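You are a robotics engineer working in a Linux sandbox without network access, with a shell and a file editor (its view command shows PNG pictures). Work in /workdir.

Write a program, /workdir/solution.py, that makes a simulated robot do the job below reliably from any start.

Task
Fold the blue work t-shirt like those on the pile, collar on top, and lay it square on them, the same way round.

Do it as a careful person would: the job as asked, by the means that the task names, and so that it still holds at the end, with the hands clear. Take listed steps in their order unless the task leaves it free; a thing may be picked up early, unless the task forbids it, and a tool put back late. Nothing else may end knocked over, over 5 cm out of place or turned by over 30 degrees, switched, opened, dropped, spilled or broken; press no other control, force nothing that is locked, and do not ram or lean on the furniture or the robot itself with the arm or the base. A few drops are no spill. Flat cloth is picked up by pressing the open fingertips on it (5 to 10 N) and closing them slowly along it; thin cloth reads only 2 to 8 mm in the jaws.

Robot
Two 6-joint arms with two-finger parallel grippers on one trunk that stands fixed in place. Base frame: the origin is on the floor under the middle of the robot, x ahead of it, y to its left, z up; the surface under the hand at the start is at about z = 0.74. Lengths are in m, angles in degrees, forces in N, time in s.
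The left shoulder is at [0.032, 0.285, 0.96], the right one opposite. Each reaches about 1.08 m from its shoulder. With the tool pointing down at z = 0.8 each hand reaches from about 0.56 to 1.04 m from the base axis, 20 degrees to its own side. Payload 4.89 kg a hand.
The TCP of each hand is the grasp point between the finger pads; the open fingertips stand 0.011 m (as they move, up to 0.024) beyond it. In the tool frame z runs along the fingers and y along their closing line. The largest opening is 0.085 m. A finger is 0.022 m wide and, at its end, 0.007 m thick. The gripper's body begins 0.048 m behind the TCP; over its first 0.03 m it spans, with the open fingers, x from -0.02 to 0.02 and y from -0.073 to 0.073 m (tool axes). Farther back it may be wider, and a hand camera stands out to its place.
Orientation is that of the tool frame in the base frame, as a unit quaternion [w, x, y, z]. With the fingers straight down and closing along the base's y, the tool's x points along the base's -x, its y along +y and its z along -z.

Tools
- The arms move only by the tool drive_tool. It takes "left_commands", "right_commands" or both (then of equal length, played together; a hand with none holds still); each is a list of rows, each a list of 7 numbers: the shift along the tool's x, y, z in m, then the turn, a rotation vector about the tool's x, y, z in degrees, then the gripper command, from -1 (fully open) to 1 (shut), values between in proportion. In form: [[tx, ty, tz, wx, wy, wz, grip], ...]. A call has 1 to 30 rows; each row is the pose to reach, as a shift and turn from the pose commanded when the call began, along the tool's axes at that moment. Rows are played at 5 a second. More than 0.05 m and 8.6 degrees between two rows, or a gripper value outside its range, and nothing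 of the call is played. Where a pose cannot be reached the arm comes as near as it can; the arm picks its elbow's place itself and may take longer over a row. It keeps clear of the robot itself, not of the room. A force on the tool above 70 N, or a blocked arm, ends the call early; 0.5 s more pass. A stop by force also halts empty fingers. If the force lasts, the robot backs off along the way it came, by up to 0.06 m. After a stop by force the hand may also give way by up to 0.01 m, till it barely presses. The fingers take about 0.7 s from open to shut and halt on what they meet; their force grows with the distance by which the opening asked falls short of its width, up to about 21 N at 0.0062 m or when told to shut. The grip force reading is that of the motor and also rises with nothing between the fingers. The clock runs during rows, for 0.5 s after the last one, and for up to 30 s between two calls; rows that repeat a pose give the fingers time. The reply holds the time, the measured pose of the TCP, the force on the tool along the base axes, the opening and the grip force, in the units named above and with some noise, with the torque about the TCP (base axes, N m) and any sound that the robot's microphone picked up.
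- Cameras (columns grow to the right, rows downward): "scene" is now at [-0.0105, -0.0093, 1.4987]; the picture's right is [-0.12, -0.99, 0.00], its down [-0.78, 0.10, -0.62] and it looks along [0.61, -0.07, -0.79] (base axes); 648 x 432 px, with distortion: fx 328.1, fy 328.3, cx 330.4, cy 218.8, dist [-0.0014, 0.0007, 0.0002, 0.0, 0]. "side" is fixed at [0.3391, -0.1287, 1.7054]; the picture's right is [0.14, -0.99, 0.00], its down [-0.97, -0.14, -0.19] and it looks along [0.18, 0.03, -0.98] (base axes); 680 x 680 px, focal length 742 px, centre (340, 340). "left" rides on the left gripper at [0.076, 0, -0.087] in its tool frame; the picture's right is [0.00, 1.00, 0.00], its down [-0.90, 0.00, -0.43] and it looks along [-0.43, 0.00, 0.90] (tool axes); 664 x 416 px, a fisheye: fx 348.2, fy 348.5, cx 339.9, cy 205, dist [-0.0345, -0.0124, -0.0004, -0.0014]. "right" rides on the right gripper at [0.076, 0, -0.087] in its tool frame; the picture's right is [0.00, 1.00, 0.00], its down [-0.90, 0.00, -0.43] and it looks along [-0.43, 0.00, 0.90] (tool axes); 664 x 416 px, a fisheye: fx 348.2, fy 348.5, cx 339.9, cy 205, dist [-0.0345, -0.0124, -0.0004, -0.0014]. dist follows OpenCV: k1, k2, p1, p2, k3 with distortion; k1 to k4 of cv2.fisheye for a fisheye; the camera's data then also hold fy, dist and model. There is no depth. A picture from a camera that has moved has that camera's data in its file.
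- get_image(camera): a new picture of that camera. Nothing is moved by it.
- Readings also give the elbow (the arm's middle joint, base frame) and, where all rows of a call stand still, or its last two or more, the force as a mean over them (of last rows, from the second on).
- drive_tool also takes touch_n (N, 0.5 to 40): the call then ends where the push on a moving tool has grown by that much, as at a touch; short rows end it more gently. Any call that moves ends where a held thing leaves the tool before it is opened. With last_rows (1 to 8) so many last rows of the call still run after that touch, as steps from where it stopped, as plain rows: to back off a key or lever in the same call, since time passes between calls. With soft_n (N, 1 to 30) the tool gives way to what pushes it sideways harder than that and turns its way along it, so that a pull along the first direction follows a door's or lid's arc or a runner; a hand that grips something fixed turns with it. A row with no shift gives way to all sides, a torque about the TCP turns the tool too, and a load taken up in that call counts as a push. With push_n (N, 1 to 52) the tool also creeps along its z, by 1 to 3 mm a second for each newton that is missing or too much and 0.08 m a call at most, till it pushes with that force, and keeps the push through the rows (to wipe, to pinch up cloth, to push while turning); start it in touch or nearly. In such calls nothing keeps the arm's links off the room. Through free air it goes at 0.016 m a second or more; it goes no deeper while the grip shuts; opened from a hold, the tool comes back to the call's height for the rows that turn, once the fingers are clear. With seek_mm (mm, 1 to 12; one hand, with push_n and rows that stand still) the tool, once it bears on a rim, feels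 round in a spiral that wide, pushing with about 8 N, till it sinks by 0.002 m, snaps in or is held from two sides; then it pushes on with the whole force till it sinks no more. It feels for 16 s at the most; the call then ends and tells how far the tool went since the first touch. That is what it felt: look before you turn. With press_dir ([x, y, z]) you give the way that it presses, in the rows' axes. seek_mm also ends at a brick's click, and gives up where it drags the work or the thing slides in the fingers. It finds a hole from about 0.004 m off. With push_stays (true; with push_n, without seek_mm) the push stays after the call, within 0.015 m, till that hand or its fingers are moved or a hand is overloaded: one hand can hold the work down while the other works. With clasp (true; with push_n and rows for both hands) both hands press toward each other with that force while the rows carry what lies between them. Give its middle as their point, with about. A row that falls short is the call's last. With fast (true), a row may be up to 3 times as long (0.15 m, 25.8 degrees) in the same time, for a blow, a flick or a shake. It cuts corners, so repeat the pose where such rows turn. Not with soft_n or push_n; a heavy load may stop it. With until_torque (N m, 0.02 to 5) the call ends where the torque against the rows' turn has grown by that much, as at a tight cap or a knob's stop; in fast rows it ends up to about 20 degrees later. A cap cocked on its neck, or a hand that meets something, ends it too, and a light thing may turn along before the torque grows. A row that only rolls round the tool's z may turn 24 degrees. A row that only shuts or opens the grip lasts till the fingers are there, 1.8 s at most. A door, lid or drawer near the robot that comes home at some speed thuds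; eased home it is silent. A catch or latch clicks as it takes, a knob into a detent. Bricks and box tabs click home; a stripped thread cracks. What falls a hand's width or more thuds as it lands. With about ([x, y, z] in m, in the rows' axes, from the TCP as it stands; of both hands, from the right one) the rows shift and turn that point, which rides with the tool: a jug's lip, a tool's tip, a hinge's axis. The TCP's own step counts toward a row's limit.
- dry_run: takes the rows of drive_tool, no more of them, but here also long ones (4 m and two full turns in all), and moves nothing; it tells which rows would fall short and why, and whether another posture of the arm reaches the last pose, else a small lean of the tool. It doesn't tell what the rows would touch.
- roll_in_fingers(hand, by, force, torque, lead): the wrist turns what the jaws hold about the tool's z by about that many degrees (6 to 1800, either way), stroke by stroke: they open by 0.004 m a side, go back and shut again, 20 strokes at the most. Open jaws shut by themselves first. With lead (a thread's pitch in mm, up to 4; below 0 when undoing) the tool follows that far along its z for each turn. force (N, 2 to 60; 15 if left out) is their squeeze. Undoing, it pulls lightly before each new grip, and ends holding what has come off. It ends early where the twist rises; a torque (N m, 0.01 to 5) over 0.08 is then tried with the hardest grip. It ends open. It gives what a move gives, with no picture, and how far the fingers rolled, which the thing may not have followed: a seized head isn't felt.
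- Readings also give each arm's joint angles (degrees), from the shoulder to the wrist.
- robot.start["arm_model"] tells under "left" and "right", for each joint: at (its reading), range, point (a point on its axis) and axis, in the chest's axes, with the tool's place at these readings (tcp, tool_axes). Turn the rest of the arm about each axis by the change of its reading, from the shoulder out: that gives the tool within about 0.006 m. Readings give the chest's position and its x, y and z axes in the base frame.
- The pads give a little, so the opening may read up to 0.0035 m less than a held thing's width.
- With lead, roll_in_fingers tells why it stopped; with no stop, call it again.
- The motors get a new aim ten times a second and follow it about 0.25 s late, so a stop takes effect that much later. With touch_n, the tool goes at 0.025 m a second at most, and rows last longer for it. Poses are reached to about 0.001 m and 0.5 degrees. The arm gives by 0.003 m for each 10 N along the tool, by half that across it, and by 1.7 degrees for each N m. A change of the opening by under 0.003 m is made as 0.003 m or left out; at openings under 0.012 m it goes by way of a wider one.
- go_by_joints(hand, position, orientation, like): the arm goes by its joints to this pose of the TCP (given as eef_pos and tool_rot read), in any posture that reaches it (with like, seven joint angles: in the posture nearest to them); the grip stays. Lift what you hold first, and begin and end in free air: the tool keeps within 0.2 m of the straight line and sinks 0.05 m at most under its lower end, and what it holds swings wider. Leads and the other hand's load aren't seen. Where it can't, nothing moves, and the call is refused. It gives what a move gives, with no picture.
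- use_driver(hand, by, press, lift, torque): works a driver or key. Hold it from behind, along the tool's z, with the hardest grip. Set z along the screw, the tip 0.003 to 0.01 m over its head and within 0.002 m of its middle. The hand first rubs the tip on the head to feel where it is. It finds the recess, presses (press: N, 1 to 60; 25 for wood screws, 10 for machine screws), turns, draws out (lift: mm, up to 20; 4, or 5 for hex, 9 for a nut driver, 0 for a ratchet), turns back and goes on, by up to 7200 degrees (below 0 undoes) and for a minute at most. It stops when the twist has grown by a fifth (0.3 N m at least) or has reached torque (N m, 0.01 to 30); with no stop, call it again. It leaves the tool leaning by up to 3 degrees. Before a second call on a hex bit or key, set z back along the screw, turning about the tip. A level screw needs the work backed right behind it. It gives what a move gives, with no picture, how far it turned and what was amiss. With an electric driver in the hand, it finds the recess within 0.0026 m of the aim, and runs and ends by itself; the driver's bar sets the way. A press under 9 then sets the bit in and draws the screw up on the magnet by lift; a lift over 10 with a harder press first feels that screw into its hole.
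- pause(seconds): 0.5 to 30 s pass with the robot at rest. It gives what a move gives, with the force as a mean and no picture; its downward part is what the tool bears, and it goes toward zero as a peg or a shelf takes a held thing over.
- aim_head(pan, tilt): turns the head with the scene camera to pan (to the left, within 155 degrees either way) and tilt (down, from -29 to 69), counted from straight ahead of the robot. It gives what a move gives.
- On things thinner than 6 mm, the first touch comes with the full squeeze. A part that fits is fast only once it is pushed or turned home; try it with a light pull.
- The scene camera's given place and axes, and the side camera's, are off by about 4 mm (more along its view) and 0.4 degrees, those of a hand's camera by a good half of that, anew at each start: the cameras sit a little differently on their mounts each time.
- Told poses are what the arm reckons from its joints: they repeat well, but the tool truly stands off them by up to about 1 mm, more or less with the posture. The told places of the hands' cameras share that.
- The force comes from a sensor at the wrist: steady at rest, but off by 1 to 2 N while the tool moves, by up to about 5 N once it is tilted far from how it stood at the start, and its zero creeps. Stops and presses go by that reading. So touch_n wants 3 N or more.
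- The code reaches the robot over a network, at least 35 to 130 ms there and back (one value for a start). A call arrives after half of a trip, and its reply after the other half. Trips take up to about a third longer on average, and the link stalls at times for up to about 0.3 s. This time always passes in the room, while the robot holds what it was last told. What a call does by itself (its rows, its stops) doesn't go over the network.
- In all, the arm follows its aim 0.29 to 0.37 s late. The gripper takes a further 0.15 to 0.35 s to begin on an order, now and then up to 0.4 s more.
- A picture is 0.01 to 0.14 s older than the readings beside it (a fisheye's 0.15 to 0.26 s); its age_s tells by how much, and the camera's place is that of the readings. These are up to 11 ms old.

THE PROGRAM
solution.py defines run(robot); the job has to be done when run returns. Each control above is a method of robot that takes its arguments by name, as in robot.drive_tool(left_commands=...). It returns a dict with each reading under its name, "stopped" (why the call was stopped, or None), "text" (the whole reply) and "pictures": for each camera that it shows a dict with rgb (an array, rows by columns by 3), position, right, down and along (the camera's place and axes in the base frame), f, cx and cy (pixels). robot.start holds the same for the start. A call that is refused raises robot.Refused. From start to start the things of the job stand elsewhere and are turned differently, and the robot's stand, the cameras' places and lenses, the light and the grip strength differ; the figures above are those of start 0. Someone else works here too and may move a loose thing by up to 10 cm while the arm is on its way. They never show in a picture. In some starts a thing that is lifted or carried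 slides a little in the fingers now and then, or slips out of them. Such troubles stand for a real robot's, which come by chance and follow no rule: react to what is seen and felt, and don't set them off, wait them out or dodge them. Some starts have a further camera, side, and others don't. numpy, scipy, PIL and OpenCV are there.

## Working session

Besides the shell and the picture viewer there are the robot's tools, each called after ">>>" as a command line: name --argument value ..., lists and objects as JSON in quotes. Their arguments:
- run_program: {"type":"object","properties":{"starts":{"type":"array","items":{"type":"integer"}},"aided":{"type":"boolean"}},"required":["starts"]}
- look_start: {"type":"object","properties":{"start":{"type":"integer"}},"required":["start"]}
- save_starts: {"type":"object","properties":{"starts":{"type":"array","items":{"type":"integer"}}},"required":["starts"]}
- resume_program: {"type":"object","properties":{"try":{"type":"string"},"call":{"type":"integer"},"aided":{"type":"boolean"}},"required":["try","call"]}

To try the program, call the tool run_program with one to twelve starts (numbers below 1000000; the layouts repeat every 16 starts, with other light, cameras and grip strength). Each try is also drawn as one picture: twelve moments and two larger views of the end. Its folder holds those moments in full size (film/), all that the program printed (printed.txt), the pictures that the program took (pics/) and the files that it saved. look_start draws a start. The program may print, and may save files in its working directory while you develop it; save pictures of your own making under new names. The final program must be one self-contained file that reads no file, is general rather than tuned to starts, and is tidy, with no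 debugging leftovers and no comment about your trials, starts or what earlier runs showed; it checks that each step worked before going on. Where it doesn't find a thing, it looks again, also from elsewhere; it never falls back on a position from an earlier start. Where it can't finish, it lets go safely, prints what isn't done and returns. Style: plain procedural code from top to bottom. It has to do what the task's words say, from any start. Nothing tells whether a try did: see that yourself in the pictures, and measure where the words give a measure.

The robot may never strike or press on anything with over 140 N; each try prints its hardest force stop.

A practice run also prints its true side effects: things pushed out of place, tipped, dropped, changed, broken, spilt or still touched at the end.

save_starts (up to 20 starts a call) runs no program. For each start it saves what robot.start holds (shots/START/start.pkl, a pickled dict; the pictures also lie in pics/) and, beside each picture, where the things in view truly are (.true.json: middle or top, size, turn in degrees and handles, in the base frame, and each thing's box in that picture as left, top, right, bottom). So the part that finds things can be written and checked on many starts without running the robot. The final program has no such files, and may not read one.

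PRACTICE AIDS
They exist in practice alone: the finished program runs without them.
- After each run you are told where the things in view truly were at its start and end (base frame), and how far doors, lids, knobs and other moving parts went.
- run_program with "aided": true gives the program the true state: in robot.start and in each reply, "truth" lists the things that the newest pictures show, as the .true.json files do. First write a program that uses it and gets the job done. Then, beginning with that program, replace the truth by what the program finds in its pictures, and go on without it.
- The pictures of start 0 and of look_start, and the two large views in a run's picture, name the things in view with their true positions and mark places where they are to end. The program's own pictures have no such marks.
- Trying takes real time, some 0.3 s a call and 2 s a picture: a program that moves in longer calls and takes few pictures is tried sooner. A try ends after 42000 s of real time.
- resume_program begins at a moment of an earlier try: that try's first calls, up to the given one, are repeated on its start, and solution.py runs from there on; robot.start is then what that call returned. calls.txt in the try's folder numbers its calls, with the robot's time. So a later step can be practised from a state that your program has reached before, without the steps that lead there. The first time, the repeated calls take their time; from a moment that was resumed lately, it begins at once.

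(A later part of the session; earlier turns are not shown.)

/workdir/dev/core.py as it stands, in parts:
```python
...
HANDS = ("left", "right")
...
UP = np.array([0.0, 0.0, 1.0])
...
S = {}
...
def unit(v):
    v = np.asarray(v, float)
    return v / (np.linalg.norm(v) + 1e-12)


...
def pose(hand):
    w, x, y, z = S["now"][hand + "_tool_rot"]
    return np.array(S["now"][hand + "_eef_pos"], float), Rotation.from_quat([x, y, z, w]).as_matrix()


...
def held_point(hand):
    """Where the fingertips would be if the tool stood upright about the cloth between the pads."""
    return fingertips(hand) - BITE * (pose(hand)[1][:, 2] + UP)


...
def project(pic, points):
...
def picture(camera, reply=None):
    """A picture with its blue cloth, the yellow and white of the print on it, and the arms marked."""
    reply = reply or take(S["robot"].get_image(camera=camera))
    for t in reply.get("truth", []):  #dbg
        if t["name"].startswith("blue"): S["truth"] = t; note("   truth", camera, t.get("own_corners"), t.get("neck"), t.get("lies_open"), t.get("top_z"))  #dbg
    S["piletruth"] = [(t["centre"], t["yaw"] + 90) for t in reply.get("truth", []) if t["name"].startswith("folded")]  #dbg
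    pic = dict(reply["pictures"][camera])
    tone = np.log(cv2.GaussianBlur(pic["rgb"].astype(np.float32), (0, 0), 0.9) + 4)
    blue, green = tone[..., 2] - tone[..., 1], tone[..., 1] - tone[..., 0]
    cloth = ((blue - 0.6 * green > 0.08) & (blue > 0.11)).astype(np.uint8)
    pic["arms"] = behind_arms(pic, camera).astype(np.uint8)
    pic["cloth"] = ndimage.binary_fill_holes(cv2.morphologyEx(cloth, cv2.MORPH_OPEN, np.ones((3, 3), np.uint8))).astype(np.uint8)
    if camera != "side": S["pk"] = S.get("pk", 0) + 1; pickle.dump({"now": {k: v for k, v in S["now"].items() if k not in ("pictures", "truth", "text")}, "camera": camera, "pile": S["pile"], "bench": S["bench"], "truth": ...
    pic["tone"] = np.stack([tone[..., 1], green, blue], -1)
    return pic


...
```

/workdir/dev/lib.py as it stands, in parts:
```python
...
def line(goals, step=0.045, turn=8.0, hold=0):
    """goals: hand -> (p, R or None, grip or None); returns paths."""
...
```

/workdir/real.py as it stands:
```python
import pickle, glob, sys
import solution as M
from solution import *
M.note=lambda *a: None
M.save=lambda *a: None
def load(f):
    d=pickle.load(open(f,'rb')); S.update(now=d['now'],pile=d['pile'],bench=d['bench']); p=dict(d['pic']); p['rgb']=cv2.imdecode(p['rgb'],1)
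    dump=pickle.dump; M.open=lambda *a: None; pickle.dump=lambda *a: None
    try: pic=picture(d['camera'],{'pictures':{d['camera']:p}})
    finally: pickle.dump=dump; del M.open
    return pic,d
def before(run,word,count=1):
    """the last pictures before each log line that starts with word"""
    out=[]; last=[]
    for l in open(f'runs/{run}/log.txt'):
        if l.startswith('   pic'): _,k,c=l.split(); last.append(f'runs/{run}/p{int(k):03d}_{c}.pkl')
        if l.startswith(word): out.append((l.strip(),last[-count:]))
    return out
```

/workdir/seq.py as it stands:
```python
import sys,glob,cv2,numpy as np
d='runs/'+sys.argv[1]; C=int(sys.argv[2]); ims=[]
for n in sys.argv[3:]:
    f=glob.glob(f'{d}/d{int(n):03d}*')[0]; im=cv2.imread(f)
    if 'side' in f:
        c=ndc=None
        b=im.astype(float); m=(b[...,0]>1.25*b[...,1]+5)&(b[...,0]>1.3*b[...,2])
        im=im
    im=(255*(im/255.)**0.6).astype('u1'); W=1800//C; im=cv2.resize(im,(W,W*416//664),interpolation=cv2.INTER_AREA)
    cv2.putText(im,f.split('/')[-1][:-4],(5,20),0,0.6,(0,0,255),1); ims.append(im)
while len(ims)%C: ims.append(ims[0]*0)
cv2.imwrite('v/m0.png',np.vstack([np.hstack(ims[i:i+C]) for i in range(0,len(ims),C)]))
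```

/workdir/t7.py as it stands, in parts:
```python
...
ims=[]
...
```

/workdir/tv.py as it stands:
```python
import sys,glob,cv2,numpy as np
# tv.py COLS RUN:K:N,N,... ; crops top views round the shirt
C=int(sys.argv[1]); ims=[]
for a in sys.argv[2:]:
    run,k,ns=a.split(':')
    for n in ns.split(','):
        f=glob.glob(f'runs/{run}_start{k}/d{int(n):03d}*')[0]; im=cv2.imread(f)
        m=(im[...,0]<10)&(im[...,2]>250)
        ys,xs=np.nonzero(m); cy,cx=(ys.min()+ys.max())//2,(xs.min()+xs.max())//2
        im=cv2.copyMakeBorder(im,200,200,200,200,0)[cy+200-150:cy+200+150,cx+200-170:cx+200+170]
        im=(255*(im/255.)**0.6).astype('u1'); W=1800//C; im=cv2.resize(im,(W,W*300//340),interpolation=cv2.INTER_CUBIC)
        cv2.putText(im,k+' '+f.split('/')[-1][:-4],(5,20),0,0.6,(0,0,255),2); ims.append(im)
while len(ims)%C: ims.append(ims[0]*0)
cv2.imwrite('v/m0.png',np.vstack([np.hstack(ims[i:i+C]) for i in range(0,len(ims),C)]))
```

View /workdir/v/m0.png

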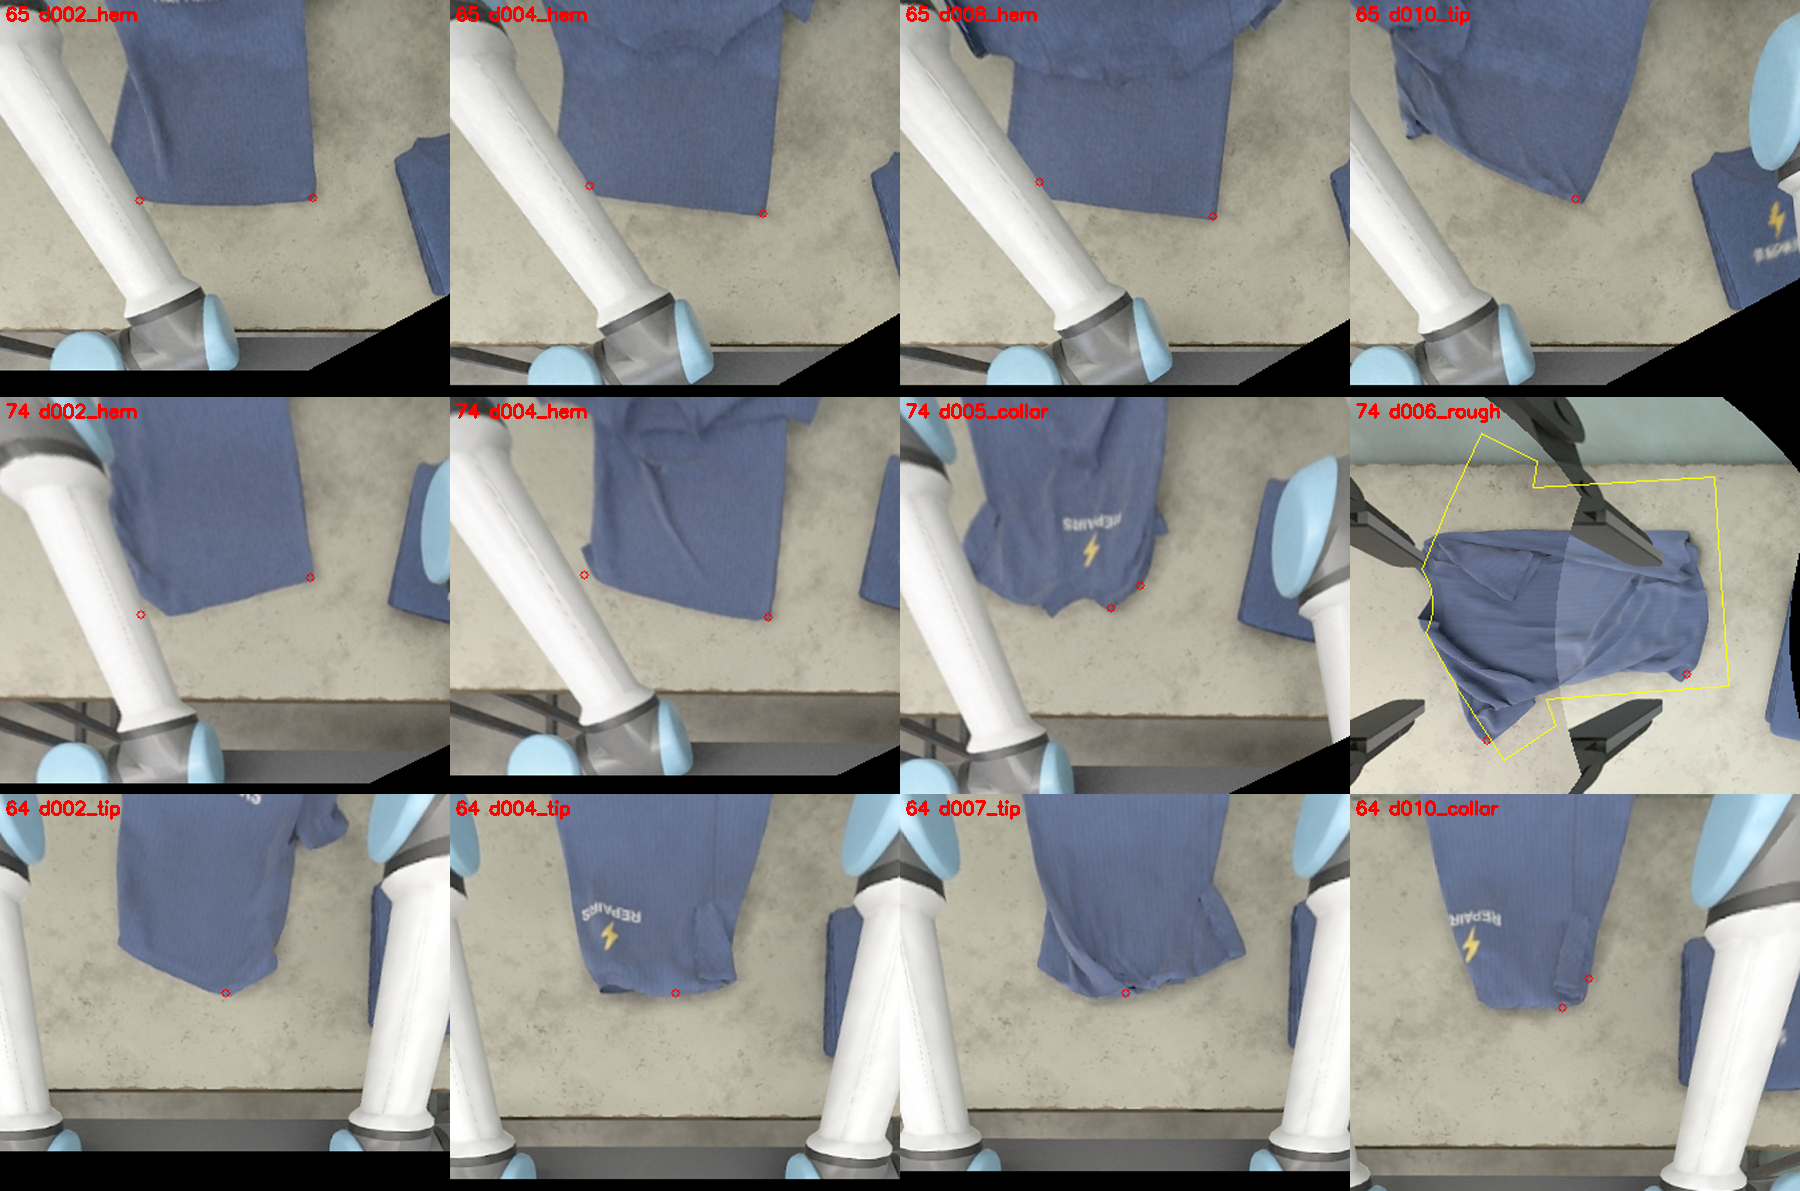

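```bash
cd /workdir && ls runs/034_start70 runs/034_start79 | grep "^d" | tr '\n' ' '; python3 tv.py 4 034:70:3,4,5,6,7,8,9,10 034:73:4,5,6,7
```

```text
d001_tip.png d002_tip.png d003_hem.png d004_collar.png d005_rough.png d006_rough.png d007_rough.png d008_rough.png d009_rough.png d010_rough.png d011_tip.png d012_tip.png d013_hem.png d014_head_end.png d015_side_end.png d001_tip.png d002_hem.png d003_collar.png d004_front.png d005_flat.png d006_left_pulled.png d007_right_pulled.png d008_pulled.png d009_rolled.png d010_strip.png d011_left_look.png d012_tip.png d013_hem.png d014_collar.png d015_front.png d016_flat.png d017_left_pulled.png d018_right_pulled.png d019_pulled.png d020_rolled.png d021_strip.png d022_left_look.png d023_right_look.png d024_left_hem.png d025_right_hem.png d026_pile.png d027_left_fold.png d028_right_fold.png d029_head_hang.png d030_side_hang.png d031_head_down.png d032_side_down.png d033_pile.png d034_collar.png d035_head_end.png d036_side_end.png 
```

View /workdir/v/m0.png

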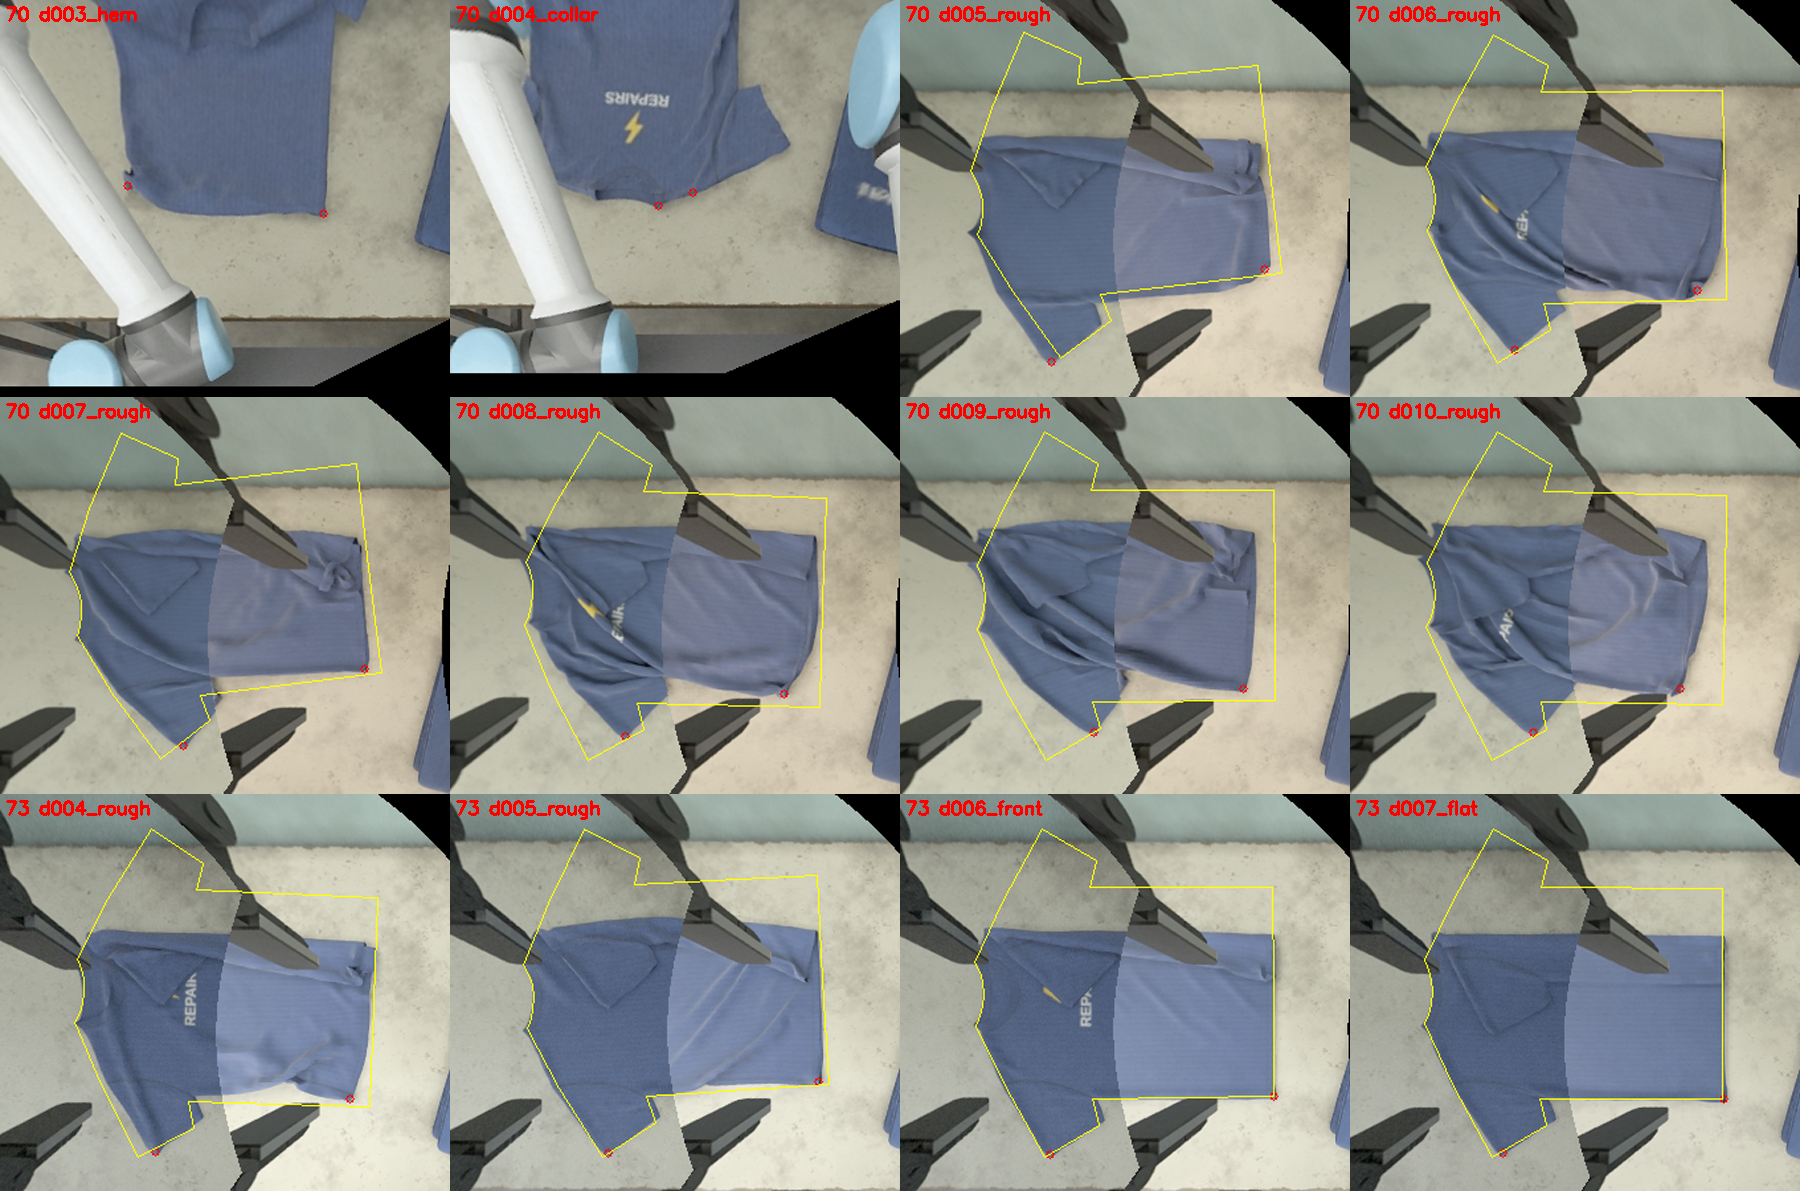

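```bash
cd /workdir && python3 seq.py 034_start79 3 10 11 22 29 31 32; grep -v "  pic" runs/034_start79/log.txt | grep -B14 -A12 "TROUBLE the should" | cut -c1-220
```

```text
   truth right [[0.646, -0.107, 0.746], [0.593, -0.092, 0.761], [0.668, 0.406, 0.762], [0.525, 0.428, 0.746]] [0.623, 0.555, 0.742] 0.48 0.777
target left [0.719, -0.113] [-0.015, 1.0] 0 -> [0.719, -0.104] [-0.015, 1.0]
target right [0.519, -0.116] [-0.015, 1.0] 0 -> [0.519, -0.102] [-0.015, 1.0]
t=178.6 n=5 real=22 | l [ 0.724 -0.081  0.767] F[-1.8, 0.8, 8.1] w=0.0389 | r [ 0.519 -0.077  0.766] F[-2.4, 0.4, 10.1] w=0.0381
t=181.5 n=5 real=83 | l [ 0.723 -0.063  0.768] F[-0.2, -0.9, 11.2] w=0.0045 | r [ 0.52  -0.061  0.768] F[-1.3, -4.1, 19.6] w=0.0039
t=184.5 n=1 real=76 | l [ 0.723 -0.063  0.768] F[-0.7, -0.7, 11.8] w=0.0045 | r [ 0.52  -0.061  0.769] F[-0.4, -0.1, -0.2] w=0.0456
t=186.1 n=4 real=39 | l [ 0.723 -0.062  0.768] F[-0.4, -1.5, 11.7] w=0.0045 | r [ 0.518 -0.115  0.873] F[-0.3, 0.2, 0.2] w=0.0456
   truth right [[0.66, -0.094, 0.752], [0.591, -0.09, 0.762], [0.668, 0.406, 0.762], [0.525, 0.428, 0.746]] [0.623, 0.555, 0.742] 0.48 0.777
target right [0.519, -0.116] [-0.015, 1.0] 0 -> [0.519, -0.099] [-0.015, 1.0]
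t=187.9 n=5 real=45 | l [ 0.723 -0.063  0.768] F[0.9, -0.6, 11.0] w=0.0045 | r [ 0.518 -0.071  0.766] F[-2.7, 1.0, 9.7] w=0.0389
t=190.3 n=5 real=79 | l [ 0.723 -0.062  0.768] F[0.3, -1.9, 10.8] w=0.0045 | r [ 0.52  -0.053  0.768] F[0.0, -3.7, 16.5] w=0.0045
hem pull 0.121 left [-0.17 -0.01 -0.99] 1 right [ 0.   -0.01 -1.  ] 0
t=196.4 n=24 real=182 | l [0.719 0.313 0.846] F[1.2, 0.4, -0.3] w=0.0039 | r [0.509 0.315 0.842] F[-0.5, -0.3, 0.4] w=0.0045
   truth left [[0.639, 0.31, 0.834], [0.552, 0.342, 0.818], [0.675, 0.314, 0.762], [0.532, 0.339, 0.746]] [0.633, 0.466, 0.742] 0.29 0.849
TROUBLE the shoulders are not in sight
t=198.0 n=1 real=55 | l [0.718 0.313 0.845] F[1.2, 0.0, -0.1] w=0.0456 | r [0.509 0.315 0.842] F[-0.7, 0.0, 0.1] w=0.0448
t=201.1 n=11 real=48 | l [0.42  0.619 1.05 ] F[0.1, -0.5, -0.3] w=0.0456 | r [ 0.421 -0.4    1.049] F[-0.2, 0.3, -0.4] w=0.0448
t=202.2 n=2 real=2 | l [0.42 0.62 1.05] F[0.3, -0.4, -0.3] w=0.0456 | r [ 0.421 -0.4    1.05 ] F[-0.2, 0.6, -0.4] w=0.0448
   truth scene [[0.651, 0.375, 0.76], [0.543, 0.352, 0.751], [0.677, 0.317, 0.759], [0.532, 0.339, 0.745]] [0.633, 0.466, 0.742] 0.29 0.785
t=206.3 n=10 real=2 | l [0.42 0.62 1.05] F[0.1, -0.2, -0.6] w=0.0456 | r [0.558 0.281 1.043] F[-0.6, -0.7, 0.1] w=0.0848
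   truth right [[0.651, 0.375, 0.76], [0.543, 0.352, 0.751], [0.677, 0.317, 0.759], [0.532, 0.339, 0.745]] [0.633, 0.466, 0.742] 0.29 0.785
tips [(-124, 71), (-131, 6), (-112, 7), (-142, 0), (-143, 0), (-144, 0), (-146, 0), (-147, 0), (-148, 0), (-149, 0), (-151, 0), (-152, 0), (-153, 0), (-155, 0), (-156, 0), (-158, 0), (-159, 0), (-161, 0), (-162, 0), (-16
t=208.5 n=6 real=1 | l [0.42 0.62 1.05] F[0.3, 0.0, -0.7] w=0.0456 | r [0.495 0.092 0.881] F[-0.2, 0.3, 0.2] w=0.0448
   truth right [[0.651, 0.375, 0.76], [0.543, 0.352, 0.751], [0.677, 0.317, 0.759], [0.532, 0.339, 0.745]] [0.633, 0.466, 0.742] 0.29 0.785
target right [0.494, 0.093] [0.767, 0.642] 0.02 -> [0.495, 0.102] [0.824, 0.566]
t=210.3 n=5 real=40 | l [0.42 0.62 1.05] F[0.6, -0.1, -0.5] w=0.0456 | r [0.51  0.114 0.769] F[-3.4, -1.7, 17.8] w=0.0409
t=212.5 n=2 real=91 | l [0.42 0.62 1.05] F[0.1, -0.5, -0.5] w=0.0456 | r [0.511 0.114 0.77 ] F[-2.3, 1.2, 27.9] w=0.0084
```

View /workdir/v/m0.png

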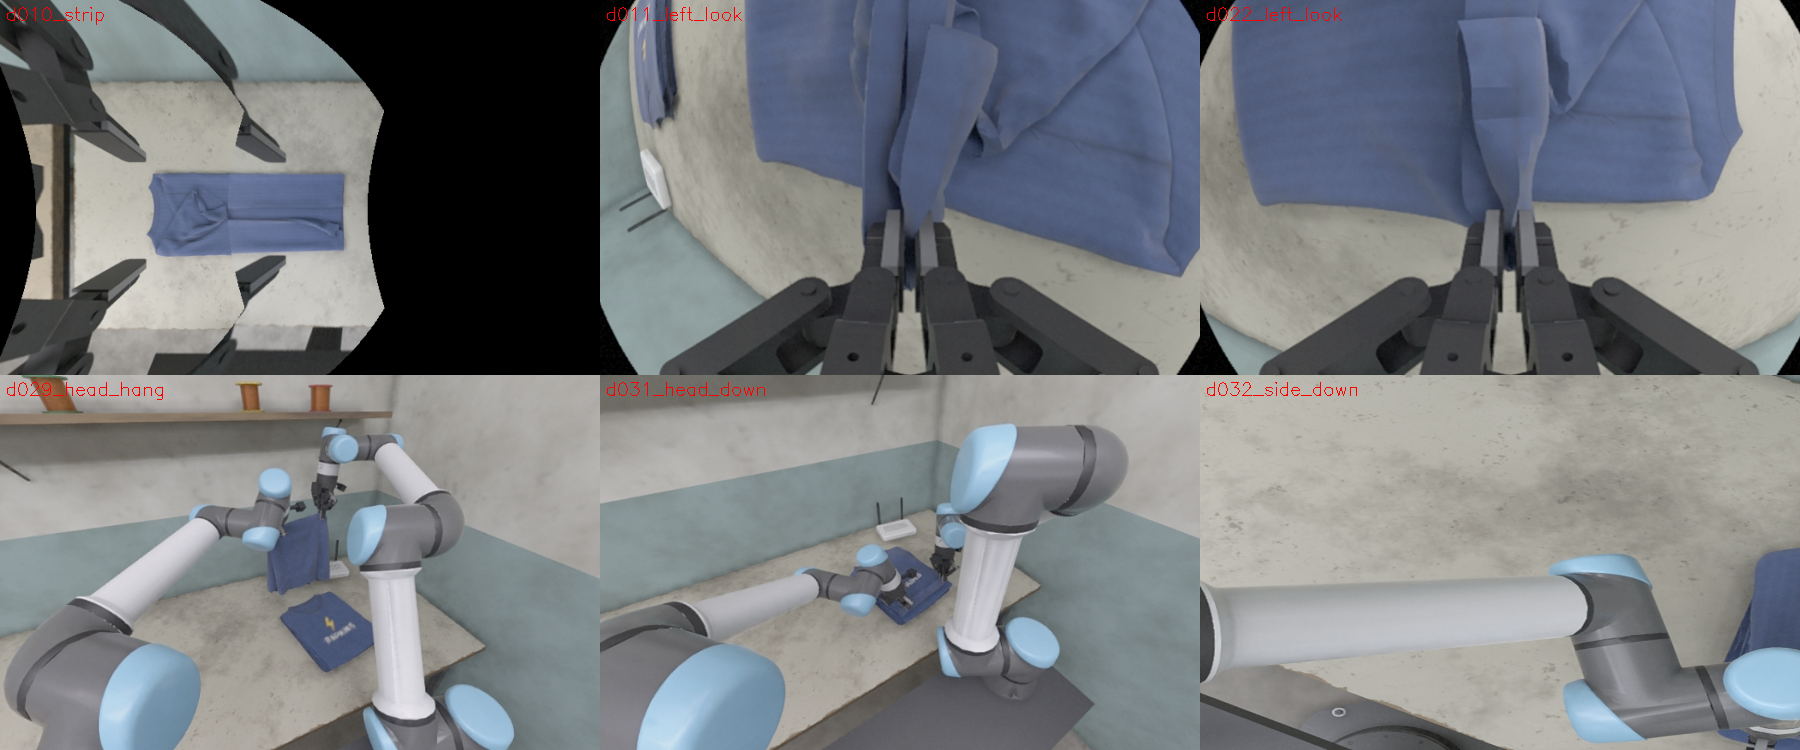

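```bash
cd /workdir && export OMP_NUM_THREADS=1; cat > t37.py <<'E'
from real import *
run=sys.argv[1]
for k in sys.argv[2:]:
    L=open(f'runs/{run}_start{k}/log.txt').read().split('\n')
    print('==',k)
    for l,fs in before(f'{run}_start{k}','shoulders',2)+before(f'{run}_start{k}','TROUBLE the shoul',1):
        d=pickle.load(open(fs[-1],'rb')); S['now']=d['now']
        print('  look',*[pose(h)[1][:,2].round(2) for h in HANDS],l,'neck',d['truth'] and d['truth']['neck'])
    for l in L:
        if l.startswith(('hem pull','sweep','last grip','banks','strip [','collar','top view')): print('  ',l[:150])
E
python3 t37.py 034 64 65 66 67 68 71 73 74 75 76 79
```

```text
== 64
  look [-0.01  0.01 -1.  ] [-0.01 -0.   -1.  ] shoulders [0.715, 0.397] [0.473, 0.375] guess [0.598, 0.388] neck [0.613, 0.394, 0.742]
   sweep 0.04 left [-0.5  -0.01 -0.87] [-0.5  -0.01 -0.87] right [-0.5  -0.   -0.86] [-0.5  -0.   -0.86]
   strip [0.598, 0.409, -89.831] length 0.688 width 0.274
   hem pull 0.0 left [ 0.34 -0.01 -0.94] 0 right [ 0.65  0.01 -0.76] 1
   sweep 0.05 left [ 0.   -0.34 -0.94] [ 0.   -0.34 -0.94] right [ 0.   -0.17 -0.99] [-0.    0.18 -0.98]
   top view [-0.136, -0.188] [0.138, 0.154] 1020 [0.001, -0.08] 0.126
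   last grip [0.598, 0.096] 0.168 0.33 [0.016, -0.341, -0.94] [0.01, 0.006, -1.0]
   banks 0.078 -0.316 [0.86, -0.234, -0.454] [-0.161, -0.02, -0.987]
   sweep 0.045 left [-0.1  -0.36 -0.93] [-0.26 -0.38 -0.89] right [-0.16 -0.01 -0.99] [-0.16 -0.01 -0.99]
   top view [-0.15, -0.204] [0.158, 0.17] 851 [0.018, -0.09] -1.307
   collar [0.021, 0.172] 0.75934035
== 65
  look [-0.02 -0.34 -0.94] [-0.  0. -1.] shoulders [0.737, 0.48] [0.516, 0.469] guess [0.611, 0.449] neck [0.633, 0.477, 0.742]
   sweep 0.04 left [-0.49  0.02 -0.87] [-0.49  0.02 -0.87] right [-0.5   0.03 -0.87] [-0.5   0.03 -0.87]
   strip [0.625, 0.723, -92.79] length 0.684 width 0.264
   hem pull 0.257 left [-0.17 -0.   -0.99] -3 right [ 0.   -0.01 -1.  ] -3
   sweep 0.05 left [-0.02 -0.34 -0.94] [-0.02 -0.34 -0.94] right [ 0.02  0.34 -0.94] [ 0.03  0.64 -0.77]
   top view [-0.134, -0.188] [0.136, 0.15] 1046 [0.003, -0.083] -0.147
   last grip [0.617, 0.182] 0.168 0.33 [0.013, -0.419, -0.908] [0.01, 0.095, -0.995]
   banks 0.161 -0.149 [0.011, -0.443, -0.896] [-0.181, 0.029, -0.983]
   sweep 0.045 left [ 0.02 -0.44 -0.9 ] [-0.57 -0.68 -0.47] right [-0.19  0.03 -0.98] [-0.19  0.03 -0.98]
   top view [-0.132, -0.204] [0.138, 0.16] 788 [0.021, -0.098] -11.704
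   collar [0.04, 0.174] 0.41375718
== 66
  look [-0.  0. -1.] [-0.    0.34 -0.94] shoulders [0.741, 0.451] [0.499, 0.447] guess [0.614, 0.431] neck [0.629, 0.444, 0.742]
   sweep 0.04 left [-0.5   0.02 -0.87] [-0.5   0.02 -0.87] right [-0.5   0.01 -0.87] [-0.5   0.01 -0.87]
   strip [0.614, 0.464, -89.905] length 0.686 width 0.276
   hem pull 0.014 left [ 0.18 -0.01 -0.98] -0 right [ 0.18 -0.   -0.98] -0
   sweep 0.05 left [-0.   -0.34 -0.94] [-0.   -0.34 -0.94] right [ 0.    0.18 -0.98] [-0.    0.5  -0.86]
   top view [-0.136, -0.186] [0.138, 0.156] 1038 [0.001, -0.08] 0.312
   last grip [0.624, 0.153] 0.168 0.33 [0.013, -0.414, -0.91] [0.006, 0.095, -0.995]
   banks 0.251 -0.439 [0.619, -0.365, -0.696] [-0.173, 0.075, -0.982]
   sweep 0.045 left [-0.1  -0.43 -0.9 ] [-0.1  -0.43 -0.9 ] right [-0.17  0.08 -0.98] [-0.17  0.08 -0.98]
   top view [-0.144, -0.198] [0.15, 0.174] 879 [0.011, -0.084] -0.41
   collar [0.017, 0.18] 0.61930513
== 67
  look [-0.01 -0.18 -0.98] [-0.    0.17 -0.99] shoulders [0.851, 0.47] [0.629, 0.467] guess [0.738, 0.434] neck [0.744, 0.47, 0.742]
   sweep 0.04 left [-0.5   0.04 -0.86] [-0.34  0.03 -0.94] right [-0.5   0.04 -0.87] [-0.5   0.04 -0.87]
   strip [0.74, 0.536, -91.024] length 0.685 width 0.27
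   hem pull 0.086 left [ 0.34 -0.01 -0.94] -1 right [ 0.5  -0.01 -0.87] -1
   sweep 0.042 left [-0.01 -0.34 -0.94] [-0.01 -0.34 -0.94] right [ 0.01  0.64 -0.76] [ 0.39  0.64 -0.66]
   top view [-0.136, -0.188] [0.138, 0.152] 984 [0.002, -0.081] 0.055
   last grip [0.737, 0.183] 0.168 0.33 [0.013, -0.251, -0.968] [0.006, 0.268, -0.963]
   banks -0.066 -0.295 [0.879, 0.01, -0.477] [0.523, 0.439, -0.73]
   sweep 0.045 left [-0.07 -0.28 -0.96] [-0.07 -0.28 -0.96] right [-0.23  0.21 -0.95] [-0.23  0.21 -0.95]
   top view [-0.15, -0.192] [0.144, 0.168] 889 [-0.011, -0.083] -2.307
   collar [0.0, 0.184] 0.67004794
== 68
  look [-0.02 -0.33 -0.94] [-0.01  0.   -1.  ] shoulders [0.799, 0.458] [0.572, 0.459] guess [0.679, 0.438] neck [0.68, 0.459, 0.742]
   sweep 0.04 left [-0.49  0.02 -0.87] [-0.49  0.02 -0.87] right [-0.49  0.02 -0.87] [-0.49  0.02 -0.87]
   strip [0.681, 0.537, -91.606] length 0.685 width 0.267
   hem pull 0.082 left [ 0.18 -0.01 -0.98] -2 right [ 0.35 -0.02 -0.94] -2
   sweep 0.05 left [-0.01 -0.35 -0.94] [-0.01 -0.35 -0.94] right [ 0.01  0.34 -0.94] [ 0.02  0.64 -0.77]
   top view [-0.136, -0.188] [0.138, 0.152] 980 [0.003, -0.083] -0.031
   last grip [0.68, 0.16] 0.168 0.33 [0.01, -0.335, -0.942] [0.01, 0.002, -1.0]
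   banks -0.179 -0.133 [0.88, 0.09, -0.466] [0.575, 0.309, -0.758]
   sweep 0.045 left [ 0.03 -0.37 -0.93] [ 0.03 -0.37 -0.93] right [-0.14 -0.08 -0.99] [-0.14 -0.08 -0.99]
   top view [-0.15, -0.19] [0.144, 0.176] 823 [0.004, -0.074] -0.034
   collar [-0.007, 0.193] 0.89447093
== 71
  look [-0.01  0.   -1.  ] [-0.    0.18 -0.98] shoulders [0.739, 0.392] [0.491, 0.391] guess [0.615, 0.393] neck [0.623, 0.385, 0.742]
   sweep 0.04 left [-0.5   0.01 -0.87] [-0.5   0.01 -0.87] right [-0.51  0.02 -0.86] [-0.51  0.02 -0.86]
   strip [0.616, 0.413, -91.362] length 0.688 width 0.282
   hem pull 0.0 left [ 0.35 -0.01 -0.94] -1 right [ 0.34 -0.02 -0.94] -1
   sweep 0.05 left [-0.   -0.34 -0.94] [-0.   -0.34 -0.94] right [ 0. -0. -1.] [ 0.01  0.17 -0.99]
   top view [-0.136, -0.186] [0.136, 0.15] 1004 [0.002, -0.081] 0.2
   last grip [0.61, 0.094] 0.197 0.33 [0.018, -0.309, -0.951] [0.014, 0.143, -0.99]
   banks -0.016 -0.148 [0.797, -0.081, -0.599] [-0.029, 0.138, -0.99]
   sweep 0.045 left [-0.04 -0.34 -0.94] [-0.59 -0.5  -0.63] right [-0.2   0.08 -0.98] [-0.2   0.08 -0.98]
   top view [-0.14, -0.204] [0.16, 0.16] 800 [0.023, -0.09] 0.398
   collar [0.02, 0.174] 0.82616186
== 73
  look [-0.01 -0.34 -0.94] [-0.01  0.   -1.  ] shoulders [0.735, 0.397] [0.525, 0.403] guess [0.631, 0.395] neck [0.628, 0.398, 0.742]
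   sweep 0.04 left [-0.5   0.02 -0.87] [-0.5   0.02 -0.87] right [-0.49  0.02 -0.87] [-0.49  0.02 -0.87]
   strip [0.631, 0.411, -92.133] length 0.677 width 0.264
   hem pull 0.0 left [ 0.34 -0.02 -0.94] -2 right [ 0.51 -0.03 -0.86] -2
   sweep 0.05 left [-0.01 -0.34 -0.94] [-0.01 -0.34 -0.94] right [ 0.    0.17 -0.99] [ 0.01  0.34 -0.94]
   top view [-0.136, -0.188] [0.138, 0.152] 971 [0.002, -0.082] -0.23
   last grip [0.623, 0.113] 0.169 0.33 [0.013, -0.416, -0.909] [0.01, 0.089, -0.996]
   banks 0.089 -0.279 [0.752, -0.327, -0.573] [-0.002, 0.085, -0.996]
   sweep 0.045 left [-0.09 -0.43 -0.9 ] [-0.09 -0.43 -0.9 ] right [-0.17  0.07 -0.98] [-0.17  0.07 -0.98]
   top view [-0.14, -0.198] [0.164, 0.16] 815 [0.007, -0.093] -1.849
   collar [0.016, 0.17] 0.87849104
== 74
  look [-0.01 -0.34 -0.94] [-0.01 -0.   -1.  ] shoulders [0.728, 0.451] [0.496, 0.448] guess [0.617, 0.432] neck [0.612, 0.453, 0.742]
   sweep 0.04 left [-0.5   0.02 -0.87] [-0.5   0.02 -0.87] right [-0.49  0.01 -0.87] [-0.49  0.01 -0.87]
   strip [0.62, 0.691, -90.685] length 0.682 width 0.271
   hem pull 0.241 left [-0.17 -0.   -0.99] -1 right [ 0.   -0.01 -1.  ] -0
   sweep 0.05 left [-0.01 -0.34 -0.94] [-0.01 -0.34 -0.94] right [ 0.    0.18 -0.98] [ 0.    0.34 -0.94]
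   top view [-0.134, -0.188] [0.138, 0.152] 1051 [0.002, -0.082] 0.006
   last grip [0.611, 0.155] 0.198 0.33 [0.008, -0.299, -0.954] [0.012, 0.145, -0.989]
   banks 0.352 -0.177 [0.676, -0.421, -0.605] [0.03, 0.139, -0.99]
   sweep 0.045 left [-0.21 -0.26 -0.94] [-0.21 -0.26 -0.94] right [-0.12  0.17 -0.98] [-0.12  0.17 -0.98]
   top view [-0.136, -0.202] [0.152, 0.16] 842 [0.008, -0.097] -3.941
   collar [0.017, 0.168] 0.7267548
== 75
  look [-0.01  0.   -1.  ] [-0.01  0.34 -0.94] shoulders [0.719, 0.464] [0.484, 0.445] guess [0.601, 0.432] neck [0.604, 0.45, 0.742]
   sweep 0.04 left [-0.5   0.   -0.86] [-0.5   0.   -0.86] right [-0.5   0.   -0.87] [-0.5   0.   -0.87]
   strip [0.601, 0.473, -89.573] length 0.682 width 0.273
   hem pull 0.023 left [ 0.18 -0.01 -0.98] 0 right [ 0.34 -0.   -0.94] 0
   sweep 0.05 left [ 0.   -0.34 -0.94] [ 0.   -0.34 -0.94] right [-0.    0.17 -0.99] [-0.    0.34 -0.94]
   top view [-0.136, -0.188] [0.138, 0.154] 982 [0.005, -0.081] 0.0
   last grip [0.607, 0.164] 0.166 0.33 [0.011, -0.337, -0.941] [0.012, 0.004, -1.0]
   banks 0.17 -0.049 [0.886, -0.03, -0.462] [0.013, 0.008, -1.0]
   sweep 0.045 left [-0.02 -0.37 -0.93] [-0.44 -0.52 -0.73] right [-0.15 -0.05 -0.99] [-0.15 -0.05 -0.99]
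   top view [-0.158, -0.206] [0.146, 0.162] 738 [0.027, -0.088] 0.496
   collar [0.022, 0.174] 0.61233014
== 76
  look [ 0.  0. -1.] [ 0.01  0.34 -0.94] shoulders [0.734, 0.459] [0.509, 0.457] guess [0.621, 0.433] neck [0.627, 0.453, 0.742]
   sweep 0.04 left [-0.5   0.01 -0.87] [-0.5   0.01 -0.87] right [-0.5   0.02 -0.86] [-0.5   0.02 -0.86]
   strip [0.623, 0.469, -91.752] length 0.682 width 0.268
   hem pull 0.019 left [-0. -0. -1.] -2 right [ 0.34 -0.02 -0.94] -2
   sweep 0.05 left [-0.01 -0.34 -0.94] [-0.01 -0.34 -0.94] right [ 0.    0.18 -0.98] [ 0.01  0.5  -0.87]
   top view [-0.138, -0.188] [0.138, 0.154] 1005 [0.003, -0.081] -0.181
   last grip [0.616, 0.164] 0.197 0.33 [0.01, -0.303, -0.953] [0.008, 0.145, -0.989]
   banks 0.263 -0.111 [0.875, 0.119, -0.47] [0.384, 0.362, -0.85]
   sweep 0.045 left [ 0.01 -0.34 -0.94] [-0.27 -0.49 -0.83] right [-0.21  0.05 -0.98] [-0.21  0.05 -0.98]
   top view [-0.136, -0.202] [0.166, 0.174] 876 [0.014, -0.088] -2.109
   collar [0.024, 0.178] 0.7186981
== 79
  look [-0.01 -0.   -1.  ] [-0.01  0.34 -0.94] shoulders [0.739, 0.466] [0.513, 0.453] guess [0.617, 0.432] neck [0.629, 0.461, 0.742]
  look [ 0.   -0.5  -0.87] [-0.01 -0.   -1.  ] TROUBLE the shoulders are not in sight neck [0.633, 0.466, 0.742]
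   sweep 0.04 left [-0.5   0.01 -0.87] [-0.5   0.01 -0.87] right [-0.5   0.01 -0.87] [-0.5   0.01 -0.87]
   strip [0.609, 0.571, -89.13] length 0.685 width 0.259
   hem pull 0.121 left [-0.17 -0.01 -0.99] 1 right [ 0.   -0.01 -1.  ] 0
   sweep 0.04 left [-0.5   0.02 -0.87] [-0.5   0.02 -0.87] right [-0.5   0.02 -0.87] [-0.5   0.02 -0.87]
   strip [0.62, 0.579, -90.896] length 0.679 width 0.268
   hem pull 0.129 left [-0.17 -0.   -0.99] -1 right [ 0.01 -0.   -1.  ] -1
   sweep 0.05 left [-0.   -0.34 -0.94] [-0.   -0.34 -0.94] right [ 0.01  0.18 -0.98] [ 0.01  0.5  -0.86]
   top view [-0.134, -0.186] [0.14, 0.154] 1009 [0.003, -0.08] -0.284
   last grip [0.624, 0.163] 0.198 0.33 [0.01, -0.297, -0.955] [0.014, 0.143, -0.99]
   banks -0.011 -0.241 [0.667, -0.161, -0.728] [-0.016, 0.139, -0.99]
   sweep 0.045 left [-0.09 -0.32 -0.94] [-0.09 -0.32 -0.94] right [-0.19  0.11 -0.98] [-0.19  0.11 -0.98]
   top view [-0.14, -0.196] [0.152, 0.172] 932 [0.015, -0.081] -0.583
   collar [0.014, 0.19] 0.91727483
```

```bash
cd /workdir && cat fin.py; cat > t38.py <<'E'
# rectified head views of hanging packet
from real import *
run=sys.argv[1]; ims=[]
for k in sys.argv[2:]:
    L=open(f'runs/{run}_start{k}/log.txt').read().split('\n')
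    i=max(j for j,l in enumerate(L) if l.startswith('banks'))
    n=int(next(l for l in L[i:] if l.startswith('   pic')).split()[1])
    pic,d=load(f'runs/{run}_start{k}/p{n:03d}_scene.pkl')
    a,b=held_point('left'),held_point('right'); m=(a+b)/2; e=unit(b-a)
    s,z=np.meshgrid(np.arange(-0.22,0.22,0.001),np.arange(0.06,-0.42,-0.001))
    u,v,ok=project(pic,m+s[...,None]*e+z[...,None]*UP)
    im=cv2.remap(pic['rgb'][...,::-1].copy(),u.astype('f4'),v.astype('f4'),cv2.INTER_CUBIC)
    im=(255*np.clip(im/np.percentile(im,80),0,1)**0.7).astype('u1')
    for x in (220-143,220+143): cv2.line(im,(x,0),(x,479),(0,255,255),1)
    cv2.putText(im,k,(5,25),0,0.8,(0,0,255),2); ims.append(im)
    t=d['truth']; f=np.cross(UP,e); loc=lambda p:np.round(1000*np.array([-(p-m)@e,(p-m)@f,(p-m)[2]])).astype(int).tolist()
    print(k,'neck',loc(np.array(t['neck'])),*[loc(np.array(p)) for p in t['own_corners']])
C=4
while len(ims)%C: ims.append(ims[0]*0)
cv2.imwrite('v/m0.png',np.vstack([np.hstack(ims[i:i+C]) for i in range(0,len(ims),C)]))
E
python3 t38.py 034 64 68 75 65 66 67 73 71 74 76 79
```

```text
import sys,glob,cv2,numpy as np
# fin.py RUN NAME INDEX COLS STARTS : one named debug picture of each start
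run,name,idx,C=sys.argv[1],sys.argv[2],int(sys.argv[3]),int(sys.argv[4]); ims=[]
for k in sys.argv[5:]:
    fs=sorted(glob.glob(f'runs/{run}_start{k}/d*_{name}.png'))
    im=cv2.imread(fs[idx])
    if name=='pile': im=im[70:350,195:475]
    if name=='head_end': im=im[135:325,235:425]
    im=(255*np.clip(im/np.percentile(im,97),0,1)**0.7).astype('u1'); W=1800//C; im=cv2.resize(im,(W,W*im.shape[0]//im.shape[1]),interpolation=cv2.INTER_CUBIC)
    cv2.putText(im,k,(5,25),0,0.8,(0,0,255),2); ims.append(im)
while len(ims)%C: ims.append(ims[0]*0)
cv2.imwrite('v/m0.png',np.vstack([np.hstack(ims[i:i+C]) for i in range(0,len(ims),C)]))
64 neck [28, 28, -327] [87, 17, -305] [-111, -18, -277] [46, 18, -201] [-38, 6, -237]
68 neck [-6, 41, -323] [62, 14, -293] [-78, 13, -298] [32, 12, -222] [-62, 32, -209]
75 neck [-17, 44, -316] [52, 2, -281] [-128, -15, -299] [-3, 20, -208] [-51, 13, -225]
65 neck [7, 17, -339] [67, -32, -297] [-92, -18, -301] [36, -11, -185] [-83, 14, -223]
66 neck [18, 25, -325] [75, 9, -302] [-74, -14, -293] [33, 4, -218] [-54, 16, -209]
67 neck [6, 28, -315] [72, 8, -306] [-63, 24, -299] [26, -3, -211] [-27, 24, -230]
73 neck [16, 23, -319] [79, 5, -301] [-70, -4, -302] [39, 21, -213] [-37, 21, -227]
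71 neck [19, 39, -324] [101, -7, -287] [-97, -13, -286] [1, 4, -219] [34, -7, -237]
74 neck [13, 31, -322] [48, 10, -289] [-64, 0, -299] [41, 5, -215] [-52, 22, -192]
76 neck [28, 50, -311] [102, 21, -301] [-66, 15, -301] [20, 13, -220] [-22, 29, -198]
79 neck [12, 28, -326] [60, -14, -293] [-66, -12, -298] [42, 16, -221] [-47, 16, -227]
```

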